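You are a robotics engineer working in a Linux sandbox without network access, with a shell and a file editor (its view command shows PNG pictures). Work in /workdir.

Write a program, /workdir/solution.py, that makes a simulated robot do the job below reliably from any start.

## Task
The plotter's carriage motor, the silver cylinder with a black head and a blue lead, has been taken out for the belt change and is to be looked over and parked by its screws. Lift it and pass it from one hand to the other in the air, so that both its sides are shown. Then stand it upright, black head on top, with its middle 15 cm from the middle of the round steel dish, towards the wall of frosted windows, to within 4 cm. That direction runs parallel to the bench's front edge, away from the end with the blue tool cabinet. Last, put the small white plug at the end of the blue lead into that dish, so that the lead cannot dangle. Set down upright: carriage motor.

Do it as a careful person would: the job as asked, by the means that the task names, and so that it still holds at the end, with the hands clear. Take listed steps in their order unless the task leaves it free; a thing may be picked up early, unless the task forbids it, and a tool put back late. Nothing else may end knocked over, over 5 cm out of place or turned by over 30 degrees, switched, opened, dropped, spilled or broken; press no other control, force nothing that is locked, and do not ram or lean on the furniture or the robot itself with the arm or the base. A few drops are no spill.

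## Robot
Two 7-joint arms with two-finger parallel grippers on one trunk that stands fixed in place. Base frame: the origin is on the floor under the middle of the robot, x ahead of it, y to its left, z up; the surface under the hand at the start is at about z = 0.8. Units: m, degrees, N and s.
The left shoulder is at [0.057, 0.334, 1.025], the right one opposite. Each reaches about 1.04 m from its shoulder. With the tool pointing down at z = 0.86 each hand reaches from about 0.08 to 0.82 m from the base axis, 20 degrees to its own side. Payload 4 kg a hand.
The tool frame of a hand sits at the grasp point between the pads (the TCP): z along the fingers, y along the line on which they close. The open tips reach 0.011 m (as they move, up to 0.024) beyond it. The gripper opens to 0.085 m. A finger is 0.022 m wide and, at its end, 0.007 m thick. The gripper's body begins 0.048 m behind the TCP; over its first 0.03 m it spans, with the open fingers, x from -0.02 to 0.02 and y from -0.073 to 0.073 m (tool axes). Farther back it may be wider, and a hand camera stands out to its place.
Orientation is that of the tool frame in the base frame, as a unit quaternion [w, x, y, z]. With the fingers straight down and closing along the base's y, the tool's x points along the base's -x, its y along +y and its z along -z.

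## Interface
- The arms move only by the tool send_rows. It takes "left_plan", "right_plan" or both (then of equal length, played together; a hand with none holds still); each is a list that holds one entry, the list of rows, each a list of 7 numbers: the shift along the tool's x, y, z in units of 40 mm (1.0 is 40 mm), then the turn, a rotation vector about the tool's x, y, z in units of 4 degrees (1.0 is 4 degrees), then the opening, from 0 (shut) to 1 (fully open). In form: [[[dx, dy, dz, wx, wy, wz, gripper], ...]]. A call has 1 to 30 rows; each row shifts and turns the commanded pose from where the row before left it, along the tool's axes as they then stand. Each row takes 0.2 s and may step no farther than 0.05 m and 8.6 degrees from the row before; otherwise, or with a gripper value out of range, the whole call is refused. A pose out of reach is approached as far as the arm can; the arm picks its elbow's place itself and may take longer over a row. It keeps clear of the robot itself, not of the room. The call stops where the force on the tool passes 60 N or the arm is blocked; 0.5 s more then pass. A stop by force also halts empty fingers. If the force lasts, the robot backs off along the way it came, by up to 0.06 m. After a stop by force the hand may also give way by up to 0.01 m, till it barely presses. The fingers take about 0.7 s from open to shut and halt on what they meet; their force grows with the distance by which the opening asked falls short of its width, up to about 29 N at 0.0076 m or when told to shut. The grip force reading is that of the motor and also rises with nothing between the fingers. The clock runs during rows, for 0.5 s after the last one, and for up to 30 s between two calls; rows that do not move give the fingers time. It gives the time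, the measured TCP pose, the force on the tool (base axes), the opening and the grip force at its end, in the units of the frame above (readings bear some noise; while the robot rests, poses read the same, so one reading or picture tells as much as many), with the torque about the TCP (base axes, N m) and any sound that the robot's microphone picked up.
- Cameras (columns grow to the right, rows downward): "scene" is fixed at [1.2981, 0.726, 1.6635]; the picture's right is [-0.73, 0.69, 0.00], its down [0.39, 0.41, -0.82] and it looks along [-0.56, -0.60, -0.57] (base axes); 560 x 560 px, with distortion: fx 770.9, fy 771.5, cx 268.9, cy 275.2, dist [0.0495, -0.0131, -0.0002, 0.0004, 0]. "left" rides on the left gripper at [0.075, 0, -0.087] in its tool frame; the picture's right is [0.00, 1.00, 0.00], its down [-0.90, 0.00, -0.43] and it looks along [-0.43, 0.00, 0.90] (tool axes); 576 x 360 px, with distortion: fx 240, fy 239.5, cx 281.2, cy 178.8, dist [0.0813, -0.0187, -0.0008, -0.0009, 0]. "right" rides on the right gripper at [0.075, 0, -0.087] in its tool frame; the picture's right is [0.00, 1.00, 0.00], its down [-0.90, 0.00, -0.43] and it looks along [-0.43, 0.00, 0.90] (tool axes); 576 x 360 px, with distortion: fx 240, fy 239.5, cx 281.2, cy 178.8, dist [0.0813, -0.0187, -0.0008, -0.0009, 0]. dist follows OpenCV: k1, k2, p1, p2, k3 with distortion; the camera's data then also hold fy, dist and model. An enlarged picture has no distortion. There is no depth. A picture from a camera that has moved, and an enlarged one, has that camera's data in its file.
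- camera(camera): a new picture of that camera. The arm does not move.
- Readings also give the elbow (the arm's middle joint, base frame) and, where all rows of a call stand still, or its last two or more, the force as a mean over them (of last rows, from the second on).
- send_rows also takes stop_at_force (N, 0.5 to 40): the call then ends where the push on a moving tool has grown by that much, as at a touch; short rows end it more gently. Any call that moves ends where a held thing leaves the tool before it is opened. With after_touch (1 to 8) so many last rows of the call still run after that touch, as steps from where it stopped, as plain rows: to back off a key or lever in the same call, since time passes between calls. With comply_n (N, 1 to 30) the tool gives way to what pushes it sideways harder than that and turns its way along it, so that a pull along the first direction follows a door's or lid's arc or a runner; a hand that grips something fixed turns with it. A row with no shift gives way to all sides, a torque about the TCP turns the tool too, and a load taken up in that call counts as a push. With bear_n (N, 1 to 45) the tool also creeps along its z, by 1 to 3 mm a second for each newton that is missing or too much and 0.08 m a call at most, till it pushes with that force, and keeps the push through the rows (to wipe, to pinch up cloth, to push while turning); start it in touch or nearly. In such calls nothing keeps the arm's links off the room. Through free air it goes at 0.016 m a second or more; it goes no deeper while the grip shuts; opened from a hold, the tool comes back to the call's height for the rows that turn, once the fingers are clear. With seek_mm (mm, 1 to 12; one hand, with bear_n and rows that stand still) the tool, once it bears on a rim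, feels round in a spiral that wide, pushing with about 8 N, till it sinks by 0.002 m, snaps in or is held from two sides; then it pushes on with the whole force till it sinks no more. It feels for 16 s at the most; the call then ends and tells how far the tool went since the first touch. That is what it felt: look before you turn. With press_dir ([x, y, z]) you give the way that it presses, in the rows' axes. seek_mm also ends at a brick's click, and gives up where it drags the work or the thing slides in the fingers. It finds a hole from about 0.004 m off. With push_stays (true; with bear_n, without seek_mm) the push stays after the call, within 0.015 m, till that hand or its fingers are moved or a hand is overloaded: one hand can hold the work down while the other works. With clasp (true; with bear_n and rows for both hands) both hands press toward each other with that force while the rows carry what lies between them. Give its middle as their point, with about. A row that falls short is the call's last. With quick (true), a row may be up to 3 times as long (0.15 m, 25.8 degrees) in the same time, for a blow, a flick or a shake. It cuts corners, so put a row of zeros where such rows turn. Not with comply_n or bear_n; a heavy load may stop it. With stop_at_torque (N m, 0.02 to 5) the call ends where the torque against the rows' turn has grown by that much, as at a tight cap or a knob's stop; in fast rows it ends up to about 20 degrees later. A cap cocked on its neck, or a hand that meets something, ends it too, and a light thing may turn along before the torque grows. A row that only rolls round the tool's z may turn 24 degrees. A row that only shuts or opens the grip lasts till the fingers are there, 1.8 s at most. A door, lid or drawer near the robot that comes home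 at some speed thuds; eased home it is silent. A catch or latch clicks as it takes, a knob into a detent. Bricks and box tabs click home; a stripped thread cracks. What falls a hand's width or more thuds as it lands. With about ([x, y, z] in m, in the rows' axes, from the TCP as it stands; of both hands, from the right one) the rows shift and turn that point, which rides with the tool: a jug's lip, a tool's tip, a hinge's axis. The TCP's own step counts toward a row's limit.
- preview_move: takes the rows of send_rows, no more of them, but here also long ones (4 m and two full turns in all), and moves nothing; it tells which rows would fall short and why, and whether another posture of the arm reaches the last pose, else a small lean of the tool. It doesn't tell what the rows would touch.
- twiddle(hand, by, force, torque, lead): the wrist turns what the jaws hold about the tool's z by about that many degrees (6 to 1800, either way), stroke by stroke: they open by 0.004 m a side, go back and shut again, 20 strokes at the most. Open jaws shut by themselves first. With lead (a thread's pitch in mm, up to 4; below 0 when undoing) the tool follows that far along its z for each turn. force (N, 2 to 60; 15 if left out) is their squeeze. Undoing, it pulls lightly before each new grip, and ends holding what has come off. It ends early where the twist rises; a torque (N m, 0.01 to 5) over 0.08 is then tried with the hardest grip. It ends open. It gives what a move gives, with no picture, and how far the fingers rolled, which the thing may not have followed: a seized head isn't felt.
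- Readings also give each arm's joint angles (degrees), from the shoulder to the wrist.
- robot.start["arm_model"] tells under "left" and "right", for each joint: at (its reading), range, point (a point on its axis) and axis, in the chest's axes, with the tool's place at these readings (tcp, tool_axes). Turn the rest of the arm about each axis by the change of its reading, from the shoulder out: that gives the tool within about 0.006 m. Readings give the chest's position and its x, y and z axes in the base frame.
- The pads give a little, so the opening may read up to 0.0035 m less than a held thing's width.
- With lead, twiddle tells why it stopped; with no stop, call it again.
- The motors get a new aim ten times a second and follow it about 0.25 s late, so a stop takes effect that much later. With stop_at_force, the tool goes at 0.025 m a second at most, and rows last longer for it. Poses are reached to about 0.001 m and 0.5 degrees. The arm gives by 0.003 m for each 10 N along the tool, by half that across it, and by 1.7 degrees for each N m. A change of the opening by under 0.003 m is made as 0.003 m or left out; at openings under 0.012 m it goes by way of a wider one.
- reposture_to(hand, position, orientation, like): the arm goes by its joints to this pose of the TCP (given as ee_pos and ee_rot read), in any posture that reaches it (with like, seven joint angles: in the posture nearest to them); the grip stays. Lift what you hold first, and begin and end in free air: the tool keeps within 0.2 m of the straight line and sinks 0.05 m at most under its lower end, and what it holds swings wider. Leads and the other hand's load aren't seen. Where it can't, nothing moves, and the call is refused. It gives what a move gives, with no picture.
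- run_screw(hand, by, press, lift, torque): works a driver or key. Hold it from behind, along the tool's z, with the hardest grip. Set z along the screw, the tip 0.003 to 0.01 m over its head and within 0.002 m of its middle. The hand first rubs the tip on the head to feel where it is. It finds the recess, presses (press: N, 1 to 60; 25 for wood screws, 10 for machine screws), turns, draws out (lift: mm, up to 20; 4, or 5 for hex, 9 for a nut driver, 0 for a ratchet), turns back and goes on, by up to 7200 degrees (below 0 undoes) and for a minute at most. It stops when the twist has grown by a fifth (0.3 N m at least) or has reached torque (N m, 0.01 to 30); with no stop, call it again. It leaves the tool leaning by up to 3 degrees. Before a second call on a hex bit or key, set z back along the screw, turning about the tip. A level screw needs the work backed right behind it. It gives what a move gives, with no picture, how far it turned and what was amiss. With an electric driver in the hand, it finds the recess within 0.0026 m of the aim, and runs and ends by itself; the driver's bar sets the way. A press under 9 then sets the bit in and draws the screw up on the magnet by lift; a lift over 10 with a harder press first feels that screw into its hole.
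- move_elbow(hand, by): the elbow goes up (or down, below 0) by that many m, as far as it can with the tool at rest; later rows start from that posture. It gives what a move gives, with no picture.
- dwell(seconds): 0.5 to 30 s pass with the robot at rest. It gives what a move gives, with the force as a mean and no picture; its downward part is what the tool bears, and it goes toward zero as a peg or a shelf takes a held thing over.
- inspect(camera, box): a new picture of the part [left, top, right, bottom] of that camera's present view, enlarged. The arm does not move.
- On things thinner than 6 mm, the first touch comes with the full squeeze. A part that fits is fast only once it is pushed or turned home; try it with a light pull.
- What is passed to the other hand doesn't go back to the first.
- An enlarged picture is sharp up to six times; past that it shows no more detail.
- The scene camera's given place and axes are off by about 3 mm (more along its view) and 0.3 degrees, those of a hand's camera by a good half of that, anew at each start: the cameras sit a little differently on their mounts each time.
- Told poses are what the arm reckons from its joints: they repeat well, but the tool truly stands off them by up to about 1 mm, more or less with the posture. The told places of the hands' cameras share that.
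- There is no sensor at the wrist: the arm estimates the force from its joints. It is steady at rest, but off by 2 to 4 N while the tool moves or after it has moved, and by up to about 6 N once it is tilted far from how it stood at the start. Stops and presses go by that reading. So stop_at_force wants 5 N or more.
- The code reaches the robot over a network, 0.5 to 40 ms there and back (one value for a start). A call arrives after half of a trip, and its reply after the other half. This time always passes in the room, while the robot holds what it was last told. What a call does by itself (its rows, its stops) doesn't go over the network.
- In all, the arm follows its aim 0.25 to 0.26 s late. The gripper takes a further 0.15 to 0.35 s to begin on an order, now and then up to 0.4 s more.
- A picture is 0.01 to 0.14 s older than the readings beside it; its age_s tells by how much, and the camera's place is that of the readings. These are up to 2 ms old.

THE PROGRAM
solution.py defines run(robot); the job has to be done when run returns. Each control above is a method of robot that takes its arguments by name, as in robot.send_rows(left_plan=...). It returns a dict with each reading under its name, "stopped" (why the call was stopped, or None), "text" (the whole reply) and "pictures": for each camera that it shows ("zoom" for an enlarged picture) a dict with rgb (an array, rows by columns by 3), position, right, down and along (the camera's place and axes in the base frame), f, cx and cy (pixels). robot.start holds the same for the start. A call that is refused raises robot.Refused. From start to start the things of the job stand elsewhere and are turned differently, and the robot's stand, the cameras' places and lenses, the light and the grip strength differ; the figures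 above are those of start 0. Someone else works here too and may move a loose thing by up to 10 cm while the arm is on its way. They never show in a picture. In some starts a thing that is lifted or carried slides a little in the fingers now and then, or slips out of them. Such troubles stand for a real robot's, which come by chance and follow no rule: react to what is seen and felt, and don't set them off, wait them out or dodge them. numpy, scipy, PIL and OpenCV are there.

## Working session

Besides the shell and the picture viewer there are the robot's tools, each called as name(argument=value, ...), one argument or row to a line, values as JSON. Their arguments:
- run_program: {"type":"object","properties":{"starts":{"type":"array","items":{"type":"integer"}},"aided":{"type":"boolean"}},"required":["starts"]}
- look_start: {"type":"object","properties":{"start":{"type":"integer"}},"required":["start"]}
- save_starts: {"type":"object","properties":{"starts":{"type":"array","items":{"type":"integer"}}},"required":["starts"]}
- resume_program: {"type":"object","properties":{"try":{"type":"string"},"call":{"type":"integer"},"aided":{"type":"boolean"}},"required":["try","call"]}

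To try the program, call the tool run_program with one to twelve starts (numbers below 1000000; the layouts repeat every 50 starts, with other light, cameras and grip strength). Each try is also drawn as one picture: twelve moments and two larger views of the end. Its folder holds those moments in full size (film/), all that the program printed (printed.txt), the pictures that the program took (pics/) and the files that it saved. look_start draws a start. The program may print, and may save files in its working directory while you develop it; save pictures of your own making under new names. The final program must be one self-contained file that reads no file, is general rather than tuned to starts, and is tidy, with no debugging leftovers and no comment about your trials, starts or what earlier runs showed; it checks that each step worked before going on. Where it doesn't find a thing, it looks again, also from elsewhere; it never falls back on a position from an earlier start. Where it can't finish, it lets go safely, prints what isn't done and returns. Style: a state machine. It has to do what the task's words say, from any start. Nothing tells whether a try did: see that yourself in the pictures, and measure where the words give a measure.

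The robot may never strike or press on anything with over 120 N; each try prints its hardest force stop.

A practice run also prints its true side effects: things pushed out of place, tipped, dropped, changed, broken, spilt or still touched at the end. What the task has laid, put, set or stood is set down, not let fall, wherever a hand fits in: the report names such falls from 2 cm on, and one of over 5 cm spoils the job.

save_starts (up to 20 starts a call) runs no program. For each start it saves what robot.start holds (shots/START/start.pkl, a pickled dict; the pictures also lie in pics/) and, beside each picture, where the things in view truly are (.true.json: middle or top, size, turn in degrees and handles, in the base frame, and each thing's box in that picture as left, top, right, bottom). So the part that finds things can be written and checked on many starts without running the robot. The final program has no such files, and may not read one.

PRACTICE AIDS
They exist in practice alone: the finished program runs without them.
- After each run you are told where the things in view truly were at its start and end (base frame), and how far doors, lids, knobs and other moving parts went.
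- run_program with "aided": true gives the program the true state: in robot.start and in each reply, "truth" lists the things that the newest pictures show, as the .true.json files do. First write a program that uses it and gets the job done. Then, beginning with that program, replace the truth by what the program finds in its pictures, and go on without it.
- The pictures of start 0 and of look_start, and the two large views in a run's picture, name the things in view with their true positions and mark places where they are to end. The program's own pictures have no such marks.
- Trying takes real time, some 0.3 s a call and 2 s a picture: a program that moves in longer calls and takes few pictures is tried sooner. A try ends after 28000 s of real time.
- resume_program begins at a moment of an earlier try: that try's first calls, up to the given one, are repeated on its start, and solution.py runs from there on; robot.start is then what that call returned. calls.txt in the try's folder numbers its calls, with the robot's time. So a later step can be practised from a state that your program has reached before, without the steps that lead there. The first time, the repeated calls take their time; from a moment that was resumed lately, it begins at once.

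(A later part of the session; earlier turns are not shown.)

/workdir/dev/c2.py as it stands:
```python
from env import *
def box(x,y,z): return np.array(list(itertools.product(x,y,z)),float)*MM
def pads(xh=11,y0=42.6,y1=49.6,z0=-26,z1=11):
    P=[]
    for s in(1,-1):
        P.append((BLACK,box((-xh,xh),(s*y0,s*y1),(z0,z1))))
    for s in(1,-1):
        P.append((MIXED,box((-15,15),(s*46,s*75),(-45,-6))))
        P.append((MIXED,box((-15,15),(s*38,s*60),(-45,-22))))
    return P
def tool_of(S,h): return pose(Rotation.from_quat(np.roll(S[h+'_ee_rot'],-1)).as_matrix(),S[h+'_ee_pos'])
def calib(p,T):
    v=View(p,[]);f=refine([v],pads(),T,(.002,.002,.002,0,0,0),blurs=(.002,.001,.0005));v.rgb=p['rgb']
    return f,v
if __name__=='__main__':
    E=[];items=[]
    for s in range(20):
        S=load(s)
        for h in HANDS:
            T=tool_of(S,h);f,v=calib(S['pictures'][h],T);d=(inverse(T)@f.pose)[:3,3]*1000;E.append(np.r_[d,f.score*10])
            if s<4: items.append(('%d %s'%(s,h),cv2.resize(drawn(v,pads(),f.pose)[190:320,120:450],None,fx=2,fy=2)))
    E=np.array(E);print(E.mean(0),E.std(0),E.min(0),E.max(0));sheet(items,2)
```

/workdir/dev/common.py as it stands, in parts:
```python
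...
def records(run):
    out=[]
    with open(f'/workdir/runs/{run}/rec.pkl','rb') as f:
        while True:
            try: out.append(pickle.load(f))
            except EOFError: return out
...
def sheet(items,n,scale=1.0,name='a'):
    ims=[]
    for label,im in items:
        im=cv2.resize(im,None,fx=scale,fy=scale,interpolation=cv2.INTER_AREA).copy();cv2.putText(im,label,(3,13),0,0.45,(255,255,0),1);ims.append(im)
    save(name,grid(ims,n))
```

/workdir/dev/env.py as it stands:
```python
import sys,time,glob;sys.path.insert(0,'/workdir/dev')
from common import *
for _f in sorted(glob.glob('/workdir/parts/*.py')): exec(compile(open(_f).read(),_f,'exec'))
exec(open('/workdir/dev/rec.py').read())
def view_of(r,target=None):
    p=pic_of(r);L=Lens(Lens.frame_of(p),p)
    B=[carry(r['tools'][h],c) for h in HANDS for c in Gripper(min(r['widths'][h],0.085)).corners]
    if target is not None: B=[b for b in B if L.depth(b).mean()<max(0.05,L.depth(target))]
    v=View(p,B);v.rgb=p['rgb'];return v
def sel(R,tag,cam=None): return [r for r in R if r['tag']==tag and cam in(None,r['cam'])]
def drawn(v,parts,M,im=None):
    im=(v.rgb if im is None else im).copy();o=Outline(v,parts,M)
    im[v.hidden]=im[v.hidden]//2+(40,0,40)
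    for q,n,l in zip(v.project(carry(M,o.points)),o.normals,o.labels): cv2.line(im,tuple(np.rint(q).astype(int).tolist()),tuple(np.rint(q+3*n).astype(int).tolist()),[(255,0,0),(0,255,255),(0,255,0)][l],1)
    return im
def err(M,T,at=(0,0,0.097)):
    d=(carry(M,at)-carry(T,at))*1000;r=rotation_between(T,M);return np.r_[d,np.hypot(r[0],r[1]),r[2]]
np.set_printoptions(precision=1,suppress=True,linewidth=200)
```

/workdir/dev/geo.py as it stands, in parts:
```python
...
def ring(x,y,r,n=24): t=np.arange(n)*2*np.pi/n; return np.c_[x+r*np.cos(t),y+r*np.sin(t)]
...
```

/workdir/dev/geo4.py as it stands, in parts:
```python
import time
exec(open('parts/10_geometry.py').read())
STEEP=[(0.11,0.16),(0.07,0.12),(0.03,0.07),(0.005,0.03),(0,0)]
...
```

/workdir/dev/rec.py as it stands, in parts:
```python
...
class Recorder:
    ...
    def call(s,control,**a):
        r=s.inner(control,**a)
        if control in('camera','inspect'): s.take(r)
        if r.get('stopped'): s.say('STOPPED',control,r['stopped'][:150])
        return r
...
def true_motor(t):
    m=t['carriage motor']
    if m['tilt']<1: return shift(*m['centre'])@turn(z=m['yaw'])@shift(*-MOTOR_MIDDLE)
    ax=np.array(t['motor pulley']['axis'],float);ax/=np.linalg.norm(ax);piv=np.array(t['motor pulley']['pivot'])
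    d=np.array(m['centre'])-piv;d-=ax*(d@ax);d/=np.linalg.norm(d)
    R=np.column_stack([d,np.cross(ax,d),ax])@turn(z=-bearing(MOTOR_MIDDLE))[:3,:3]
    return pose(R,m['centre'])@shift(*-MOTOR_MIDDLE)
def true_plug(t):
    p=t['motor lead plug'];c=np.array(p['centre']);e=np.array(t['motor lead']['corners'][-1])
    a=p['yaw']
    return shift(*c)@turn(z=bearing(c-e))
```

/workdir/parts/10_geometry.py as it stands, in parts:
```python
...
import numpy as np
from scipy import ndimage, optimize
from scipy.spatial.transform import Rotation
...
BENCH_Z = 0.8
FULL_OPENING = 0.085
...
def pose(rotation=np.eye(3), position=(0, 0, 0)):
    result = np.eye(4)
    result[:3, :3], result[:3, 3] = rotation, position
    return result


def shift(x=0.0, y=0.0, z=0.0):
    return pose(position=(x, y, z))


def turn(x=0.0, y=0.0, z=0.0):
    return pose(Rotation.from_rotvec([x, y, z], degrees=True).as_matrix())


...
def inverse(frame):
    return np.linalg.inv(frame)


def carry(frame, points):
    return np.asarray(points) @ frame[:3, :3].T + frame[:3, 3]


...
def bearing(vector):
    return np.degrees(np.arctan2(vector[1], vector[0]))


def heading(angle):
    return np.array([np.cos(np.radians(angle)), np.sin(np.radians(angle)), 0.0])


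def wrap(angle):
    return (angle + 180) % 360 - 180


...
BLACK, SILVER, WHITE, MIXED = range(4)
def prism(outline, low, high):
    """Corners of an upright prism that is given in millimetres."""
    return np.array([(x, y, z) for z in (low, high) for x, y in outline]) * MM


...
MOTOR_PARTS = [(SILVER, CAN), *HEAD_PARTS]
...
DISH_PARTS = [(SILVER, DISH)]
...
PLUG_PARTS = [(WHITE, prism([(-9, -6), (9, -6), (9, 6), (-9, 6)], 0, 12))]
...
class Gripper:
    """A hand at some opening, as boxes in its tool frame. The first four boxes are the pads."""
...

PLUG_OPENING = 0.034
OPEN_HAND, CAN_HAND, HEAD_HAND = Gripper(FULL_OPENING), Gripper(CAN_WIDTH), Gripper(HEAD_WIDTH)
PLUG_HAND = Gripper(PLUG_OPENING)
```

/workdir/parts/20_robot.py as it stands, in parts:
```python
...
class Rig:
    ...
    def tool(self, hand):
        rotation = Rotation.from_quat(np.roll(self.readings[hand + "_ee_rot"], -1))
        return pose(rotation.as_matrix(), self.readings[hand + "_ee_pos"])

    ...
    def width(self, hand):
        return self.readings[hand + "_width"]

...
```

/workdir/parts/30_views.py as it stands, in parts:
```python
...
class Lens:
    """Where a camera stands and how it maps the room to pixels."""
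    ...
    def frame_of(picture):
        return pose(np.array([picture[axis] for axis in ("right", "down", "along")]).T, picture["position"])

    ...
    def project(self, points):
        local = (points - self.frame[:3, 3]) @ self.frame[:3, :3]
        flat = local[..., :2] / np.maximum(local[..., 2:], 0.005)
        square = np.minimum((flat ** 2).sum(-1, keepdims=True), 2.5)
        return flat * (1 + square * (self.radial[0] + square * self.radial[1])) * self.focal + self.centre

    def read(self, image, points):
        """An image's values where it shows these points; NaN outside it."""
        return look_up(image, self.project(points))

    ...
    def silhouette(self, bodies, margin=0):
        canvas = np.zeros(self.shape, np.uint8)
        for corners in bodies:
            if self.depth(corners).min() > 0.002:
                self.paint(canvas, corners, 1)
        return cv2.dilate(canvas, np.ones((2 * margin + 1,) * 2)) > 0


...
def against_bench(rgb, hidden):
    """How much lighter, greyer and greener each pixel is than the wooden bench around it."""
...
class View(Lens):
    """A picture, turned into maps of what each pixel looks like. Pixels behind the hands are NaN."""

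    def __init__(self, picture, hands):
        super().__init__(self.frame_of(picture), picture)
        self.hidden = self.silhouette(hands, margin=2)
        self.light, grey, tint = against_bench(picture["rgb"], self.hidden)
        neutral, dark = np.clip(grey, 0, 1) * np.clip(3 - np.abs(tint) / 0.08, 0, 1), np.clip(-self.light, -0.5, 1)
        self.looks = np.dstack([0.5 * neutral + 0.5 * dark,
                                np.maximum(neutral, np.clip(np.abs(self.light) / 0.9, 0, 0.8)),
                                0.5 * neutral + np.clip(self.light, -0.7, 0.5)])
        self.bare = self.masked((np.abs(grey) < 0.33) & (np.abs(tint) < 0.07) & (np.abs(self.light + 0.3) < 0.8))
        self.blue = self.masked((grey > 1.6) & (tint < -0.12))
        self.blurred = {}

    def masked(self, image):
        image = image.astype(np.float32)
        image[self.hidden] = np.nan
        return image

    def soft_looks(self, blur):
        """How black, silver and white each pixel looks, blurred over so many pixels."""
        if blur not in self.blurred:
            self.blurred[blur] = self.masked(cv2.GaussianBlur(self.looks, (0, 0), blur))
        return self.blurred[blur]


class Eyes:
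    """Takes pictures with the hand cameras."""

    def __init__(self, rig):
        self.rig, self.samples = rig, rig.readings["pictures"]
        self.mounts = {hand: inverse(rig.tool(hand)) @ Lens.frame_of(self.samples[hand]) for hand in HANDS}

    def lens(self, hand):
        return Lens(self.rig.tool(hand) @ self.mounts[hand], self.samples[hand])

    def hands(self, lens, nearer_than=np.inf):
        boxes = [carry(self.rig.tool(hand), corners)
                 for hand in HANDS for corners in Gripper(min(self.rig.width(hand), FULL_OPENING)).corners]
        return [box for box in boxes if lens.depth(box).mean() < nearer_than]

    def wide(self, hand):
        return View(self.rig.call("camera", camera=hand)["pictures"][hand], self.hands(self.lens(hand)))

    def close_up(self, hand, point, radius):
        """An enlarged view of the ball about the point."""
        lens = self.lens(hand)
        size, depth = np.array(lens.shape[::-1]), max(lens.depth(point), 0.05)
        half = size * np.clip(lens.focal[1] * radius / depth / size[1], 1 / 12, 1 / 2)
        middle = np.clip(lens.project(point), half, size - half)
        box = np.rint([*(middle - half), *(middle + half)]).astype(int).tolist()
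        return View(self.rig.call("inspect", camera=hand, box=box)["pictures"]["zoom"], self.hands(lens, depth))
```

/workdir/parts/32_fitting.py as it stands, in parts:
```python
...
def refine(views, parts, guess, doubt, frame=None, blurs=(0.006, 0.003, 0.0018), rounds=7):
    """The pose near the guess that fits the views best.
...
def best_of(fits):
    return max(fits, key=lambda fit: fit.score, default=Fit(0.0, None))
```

```bash
cd /workdir/dev && python - <<'E'
import re
s=open('rec.py').read()
s=s[:s.index('def true_plug')]+'''def true_plug(t):
    p=t['motor lead plug'];c=np.array(p['centre']);a=p['yaw']
    if 'motor lead' in t:
        b=bearing(c-np.array(t['motor lead']['corners'][-1]))
        if abs(wrap(a-b))>90: a+=180
    return shift(c[0],c[1],c[2]-0.006)@turn(z=a)
'''
open('rec.py','w').write(s)
s=open('c4.py').read()
a=s.index("A={k");b=s.index('rows=[]')
open('c4.py','w').write(s[:a]+s[b:])
E
time python c4.py | tail -7
```

```text
in0 10 mean [-0.2  1.4 -0.5  2.2  1.3  1.3 35. ] sd [1.7 2.  1.5 2.3 2.2 2.1 0.7]
in1 10 mean [-0.4  1.6 -0.7  2.1  1.4  1.1 27.7] sd [1.7 2.2 1.3 2.4 2.2 2.1 0.5]
in2 19 mean [-1.5  2.1 -1.6  1.8  1.8 -0.4 46.3] sd [ 2.2  3.1  1.7  2.9  2.4  2.8 25.6]
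plug0 9 mean [-1.6  1.7 -1.5  1.1  0.6 -0.6 29.2] sd [1.4 1.4 1.2 1.2 1.9 1.4 8.3]
plug2 9 mean [-1.7  1.3 -1.3  0.7  0.4 -0.3 25.5] sd [ 1.4  1.6  1.2  1.2  1.6  1.5 10.2]
s1_dish 20 mean [-0.2  1.2  0.1  1.   0.7 -0.1 50.6] sd [3.  1.7 1.8 1.1 1.4 1.7 4.9]
s1_plug 16 mean [-3.2  2.1 -3.5  2.1  3.6 -0.1 53. ] sd [3.2 3.7 3.2 2.9 3.6 3.2 5.8]
real	0m12.733s
user	0m12.287s
sys	0m0.668s
```

```bash
cd /workdir && python - <<'E'
s=open('parts/10_geometry.py').read()
s=s.replace('''PLUG_OPENING = 0.034
''','''FINGER_PARTS = [(label, prism([(x, side * y) for x in xs for y in ys], *zs)) for side in (1, -1)
                for label, xs, ys, zs in ((BLACK, (-12.2, 8.8), (43.3, 50.5), (-26, 11)),
                                          (MIXED, (-15, 15), (46, 75), (-45, -6)),
                                          (MIXED, (-15, 15), (38, 60), (-45, -22)))]
PLUG_OPENING = 0.034
''')
open('parts/10_geometry.py','w').write(s)
s=open('parts/30_views.py').read()
a=s.index('class Eyes:')
s=s[:a].rstrip()+'\n'
s=s.replace('''    def __init__(self, picture, hands):
        super().__init__(self.frame_of(picture), picture)
        self.hidden = self.silhouette(hands, margin=2)
''','''    def __init__(self, frame, picture, hands):
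        super().__init__(frame, picture)
        self.hidden = self.silhouette(hands, margin=2)
''')
s=s.replace('''        self.light, grey, tint = against_bench(picture["rgb"], self.hidden)
        neutral, dark = np.clip(grey, 0, 1) * np.clip(3 - np.abs(tint) / 0.08, 0, 1), np.clip(-self.light, -0.5, 1)
        self.looks = np.dstack([0.5 * neutral + 0.5 * dark,
                                np.maximum(neutral, np.clip(np.abs(self.light) / 0.9, 0, 0.8)),
                                0.5 * neutral + np.clip(self.light, -0.7, 0.5)])
        self.bare = self.masked((np.abs(grey) < 0.33) & (np.abs(tint) < 0.07) & (np.abs(self.light + 0.3) < 0.8))
''','''        light, grey, tint = against_bench(picture["rgb"], self.hidden)
        neutral = np.clip(grey, 0, 1) * np.clip(3 - np.abs(tint) / 0.08, 0, 1)
        self.looks = np.dstack([0.5 * neutral + 0.5 * np.clip(-light, -0.5, 1),
                                np.maximum(neutral, np.clip(np.abs(light) / 0.9, 0, 0.8)),
                                0.5 * neutral + np.clip(light, -0.7, 0.5)])
        self.light = self.masked(light)
        self.bare = self.masked((np.abs(grey) < 0.33) & (np.abs(tint) < 0.07) & (np.abs(light + 0.3) < 0.8))
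''')
open('parts/30_views.py','w').write(s)
E
cat > parts/33_eyes.py <<'E'


class Eyes:
    """Takes pictures. The open fingers in the first ones show how each hand camera sits on its mount."""

    def __init__(self, rig):
        self.rig, self.samples = rig, rig.readings["pictures"]
        self.told = {hand: inverse(rig.tool(hand)) @ Lens.frame_of(self.samples[hand]) for hand in HANDS}
        self.mounts = {hand: self._mount(hand) for hand in HANDS}

    def _mount(self, hand):
        view = View(self.told[hand], self.samples[hand], [])
        fingers = refine([view], FINGER_PARTS, np.eye(4), (0.003, 0.003, 0.003, 0, 0, 0),
                         blurs=(0.003, 0.0015, 0.001, 0.001))
        return inverse(fingers.pose) @ self.told[hand] if fingers.score > 0.4 else self.told[hand]

    def lens(self, camera):
        sample = self.samples[camera]
        return Lens(self.rig.tool(camera) @ self.mounts[camera] if camera in HANDS else Lens.frame_of(sample), sample)

    def _view(self, camera, picture, depth):
        """The view in a new picture, in which the hands hide whatever lies beyond the depth."""
        lens, frame = self.lens(camera), Lens.frame_of(picture)
        frame[:3, 3] = lens.frame[:3, 3]
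        boxes = [carry(self.rig.tool(hand), corners)
                 for hand in HANDS for corners in Gripper(min(self.rig.width(hand), FULL_OPENING)).corners]
        return View(frame, picture, [box for box in boxes if lens.depth(box).mean() < depth])

    def wide(self, camera):
        return self._view(camera, self.rig.call("camera", camera=camera)["pictures"][camera], np.inf)

    def close_up(self, hand, point, radius):
        """An enlarged view of the ball about the point."""
        lens = self.lens(hand)
        size, depth = np.array(lens.shape[::-1]), max(lens.depth(point), 0.05)
        half = size * np.clip(lens.focal[1] * radius / depth / size[1], 1 / 12, 1 / 2)
        middle = np.clip(lens.project(point), half, size - half)
        box = np.rint([*(middle - half), *(middle + half)]).astype(int).tolist()
        return self._view(hand, self.rig.call("inspect", camera=hand, box=box)["pictures"]["zoom"], depth)
E
cat > parts/35_finding.py <<'E'


# -------------------------------------------------------------------------------------- finding

def plane(xs, ys, height):
    """A grid of points at this height over the bench, with a row for each x."""
    return np.stack(np.broadcast_arrays(xs[:, None], ys[None], BENCH_Z + height), -1)


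def plane_around(centre, radius, cell, height):
    ticks = np.arange(-radius, radius + cell / 2, cell)
    return plane(centre[0] + ticks, centre[1] + ticks, height)


def mean_of(maps):
    """The mean of what the views show; points that few of them see tend to zero."""
    maps = np.array(maps)
    return np.nansum(maps, 0) / (np.isfinite(maps).sum(0) + 0.3)


def looks_at(views, label, points):
    return mean_of([view.read(view.soft_looks(1), points)[..., label] for view in views])


def spot_contrast(image, inner, ring):
    """How much a disc stands out from the ring around it; radii in pixels."""
    distance = np.hypot(*np.mgrid[-ring[1]:ring[1] + 1, -ring[1]:ring[1] + 1])
    disc, band = distance <= inner, (distance >= ring[0]) & (distance <= ring[1])
    return cv2.filter2D(image.astype(np.float32), -1, disc / disc.sum() - band / band.sum())


def peaks(image, points, spacing, count):
    """The points at which the image has its highest local maxima."""
    tops = (image == ndimage.maximum_filter(image, 2 * spacing + 1)) & (image > 0.08)
    return points[tops][np.argsort(-image[tops])[:count]]


WORK_XS, WORK_YS = np.arange(0.25, 1.15, 0.005), np.arange(-0.5, 0.55, 0.005)


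def on_bench(point):
    return shift(point[0], point[1], BENCH_Z)


def fit_dish(views, guess, doubt=0.008):
    return refine(views, DISH_PARTS, guess, (doubt, doubt, 0, 0, 0, 0))


def dish_candidates(views):
    points = plane(WORK_XS, WORK_YS, 0.018)
    roundness = spot_contrast(looks_at(views, SILVER, points), 10, (13, 15))
    return [fit_dish(views, on_bench(point)) for point in peaks(roundness, points, 10, 3)]


def fit_standing_motor(views, guess, doubt=0.008, yaw_doubt=10):
    return refine(views, MOTOR_PARTS, guess, (doubt, doubt, 0, 0, 0, yaw_doubt))


def fit_any_yaw(views, guess):
    return best_of(fit_standing_motor(views, guess @ turn(z=turned), yaw_doubt=20) for turned in range(0, 360, 45))


def motor_candidates(views):
    points = plane(WORK_XS, WORK_YS, 0.097)
    head = spot_contrast(looks_at(views, BLACK, points), 6, (12, 15))
    can = spot_contrast(looks_at(views, SILVER, plane(WORK_XS, WORK_YS, 0.04)), 4, (12, 15))
    return [fit_any_yaw(views, on_bench(point)) for point in peaks(head + 0.5 * can, points, 10, 3)]


def plug_candidates(views, motor):
    """Small white spots within the lead's reach."""
    points = plane_around(motor[:3, 3], 0.33, 0.003, 0.008)
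    whiteness = spot_contrast(looks_at(views, WHITE, points), 2, (5, 7))
    return peaks(whiteness * (np.linalg.norm(points - motor[:3, 3], axis=2) < 0.33), points, 6, 5)


def lead_at(views, points):
    """The share of these points at which the blue lead shows."""
    return float(mean_of([view.read(view.blue, points) for view in views]).mean())


def fit_plug(views, point):
    """The plug near the point, with its x pointing away from the lead. A spot without a lead scores nothing."""
    found = best_of(refine(views, PLUG_PARTS, on_bench(point) @ turn(z=turned), (0.005, 0.005, 0, 0, 0, 25),
                           blurs=(0.004, 0.002, 0.0012)) for turned in (0, 45, 90, 135))
    behind = plane(np.arange(-0.026, -0.008, 0.001), np.arange(-0.009, 0.0095, 0.001), 0.006 - BENCH_Z)
    ends = [found.pose, found.pose @ turn(z=180)]
    lead = best_of(Fit(lead_at(views, carry(end, behind)), end) for end in ends)
    return Fit(found.score if lead.score > 0.015 else 0.0, lead.pose)


class Bench:
    """How high things stand on the bench: whatever no view shows bare wood through."""

    CELL = 0.01
    XS, YS = WORK_XS[::2], WORK_YS[::2]

    def __init__(self, views):
        bare = [cv2.erode(np.nan_to_num(view.bare), np.ones((2 * round(view.focal[0] / 150) + 1,) * 2))
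                for view in views]
        levels = np.arange(0, 0.2, self.CELL)
        clear = np.array([np.any([view.read(image, plane(self.XS, self.YS, level)) > 0.5
                                  for view, image in zip(views, bare)], axis=0) for level in levels])
        fronts = self.XS[ndimage.binary_opening(clear[0], np.ones((3, 3))).argmax(0)]
        slope, front = stats.theilslopes(fronts, self.YS)[:2]
        self.leftward = heading(90 - np.degrees(np.arctan(slope)))
        self.cells = plane(self.XS, self.YS, 0)
        self.heights = (~clear * (levels[:, None, None] + self.CELL / 2)).max(0)
        self.heights[self.cells[..., 0] < front + slope * self.cells[..., 1] + 0.03] = 0
        self.clear=clear
E
sed -i 's/from scipy import ndimage, optimize/from scipy import ndimage, optimize, stats/' parts/10_geometry.py
python - <<'E'
s=open('/workdir/dev/env.py').read()
s=s.replace("v=View(p,B)","v=View(L.frame,p,B)")
open('/workdir/dev/env.py','w').write(s)
E
cd dev; cat > f2.py <<'E'
from env import *
items=[]
for s in (1,2,3,5,6,7,9,10,11,15):
    R=records('009_start%d'%s)
    for sv in ('s1','s2'):
        rs=[r for r in R if r['tag'] in (sv+'_park',sv+'_over',sv+'_scene')]
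        if not rs: continue
        V=[view_of(r) for r in rs];t=rs[-1]['truth'];M=true_motor(t);D=np.array(t['steel parts dish']['centre']);P=true_plug(t)
        t0=time.time();dc=dish_candidates(V);t1=time.time();mc=motor_candidates(V);t2=time.time();pc=plug_candidates(V,M);B=Bench(V);t3=time.time()
        f=lambda c,X:' '.join('%.2f@%d'%(q.score,np.linalg.norm((q.pose[:3,3]-X)[:2])*1000) for q in c)
        print(s,sv,'D',f(dc,D),'M',f(mc,M[:3,3]),'yaw %d'%err(best_of(mc).pose,M)[4],'P',[int(np.linalg.norm((p-P[:3,3])[:2])*1000) for p in pc],'edge %.1f'%bearing(B.leftward),'t %.1f %.1f %.1f'%(t1-t0,t2-t1,t3-t2))
        if sv=='s1': items.append((str(s),cv2.resize(cv2.applyColorMap((B.heights*1270).astype(np.uint8),cv2.COLORMAP_TURBO)[::-1,::-1,::-1],None,fx=3,fy=3,interpolation=0)))
sheet(items,5)
E
python f2.py
```

```text
1 s1 D 0.40@2 0.18@452 0.11@588 M 0.42@3 0.09@515 0.12@464 yaw 0 P [388, 3, 314, 439, 374] edge 90.0 t 0.3 2.5 0.1
1 s2 D 0.36@1 0.18@452 0.14@584 M 0.25@11 0.12@544 0.08@390 yaw 0 P [4, 152, 236, 183, 153] edge 90.0 t 0.2 2.4 0.1
2 s1 D 0.40@1 0.15@410 0.11@245 M 0.45@2 0.05@410 0.12@441 yaw 0 P [4, 448, 250, 367, 428] edge 90.0 t 0.3 2.6 0.1
2 s2 D 0.35@0 0.15@412 0.13@616 M 0.42@2 0.05@431 0.14@556 yaw 0 P [5, 173, 255, 218, 167] edge 90.0 t 0.2 2.6 0.1
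3 s1 D 0.51@4 0.13@444 0.19@433 M 0.40@5 0.15@636 0.01@736 yaw 0 P [65, 4, 263, 244, 381] edge 90.0 t 0.2 2.5 0.1
3 s2 D 0.45@4 0.14@444 0.15@424 M 0.43@9 0.02@568 0.15@511 yaw -1 P [5, 185, 162, 122, 319] edge 90.0 t 0.2 2.6 0.1
5 s1 D 0.39@3 0.13@352 0.22@436 M 0.35@0 0.14@529 0.10@409 yaw 0 P [5, 157, 336, 370, 297] edge 90.0 t 0.2 2.6 0.1
5 s2 D 0.33@3 0.22@436 0.00@645 M 0.36@1 0.14@381 0.11@542 yaw 2 P [3, 195, 212, 172, 381] edge 90.0 t 0.2 2.6 0.1
6 s1 D 0.42@4 0.19@455 0.24@418 M 0.37@3 0.20@250 0.09@376 yaw 1 P [471, 282, 5, 244, 262] edge 90.0 t 0.3 2.7 0.1
7 s1 D 0.42@2 0.17@452 0.13@538 M 0.35@0 0.10@369 0.23@273 yaw -1 P [450, 4, 158, 102, 441] edge 90.0 t 0.2 2.3 0.1
7 s2 D 0.37@1 0.19@452 0.13@536 M 0.30@1 0.11@550 0.22@431 yaw 1 P [2, 193, 197, 131, 463] edge 90.0 t 0.2 2.3 0.1
9 s1 D 0.41@3 0.19@430 0.18@519 M 0.37@4 0.19@221 0.05@465 yaw 0 P [4, 228, 85, 402, 434] edge 90.0 t 0.2 2.4 0.1
9 s2 D 0.37@2 0.19@429 0.11@454 M 0.33@13 0.11@561 0.06@385 yaw -2 P [5, 201, 143, 233, 207] edge 90.0 t 0.3 2.6 0.1
10 s1 D 0.47@2 0.15@448 0.26@404 M 0.41@1 0.18@312 0.21@501 yaw -1 P [366, 461, 5, 160, 336] edge 90.0 t 0.2 2.5 0.1
10 s2 D 0.40@2 0.16@453 0.26@403 M 0.33@13 0.18@401 0.21@485 yaw -3 P [4, 242, 120, 171, 250] edge 90.0 t 0.2 2.6 0.1
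11 s1 D 0.36@3 0.17@419 0.12@366 M 0.35@5 0.09@437 0.13@471 yaw 0 P [258, 447, 223, 3, 237] edge 90.0 t 0.2 2.6 0.1
11 s2 D 0.34@3 0.17@412 0.11@360 M 0.27@8 0.10@549 0.13@391 yaw 2 P [7, 276, 159, 247, 187] edge 90.0 t 0.2 2.7 0.1
15 s1 D 0.45@0 0.22@423 0.09@613 M 0.43@1 0.09@405 0.11@451 yaw 0 P [0, 175, 228, 282, 306] edge 90.0 t 0.2 2.7 0.1
15 s2 D 0.40@0 0.21@421 0.12@640 M 0.36@0 0.09@368 0.10@547 yaw 0 P [1, 496, 483, 229, 486] edge 90.0 t 0.2 2.6 0.1
```

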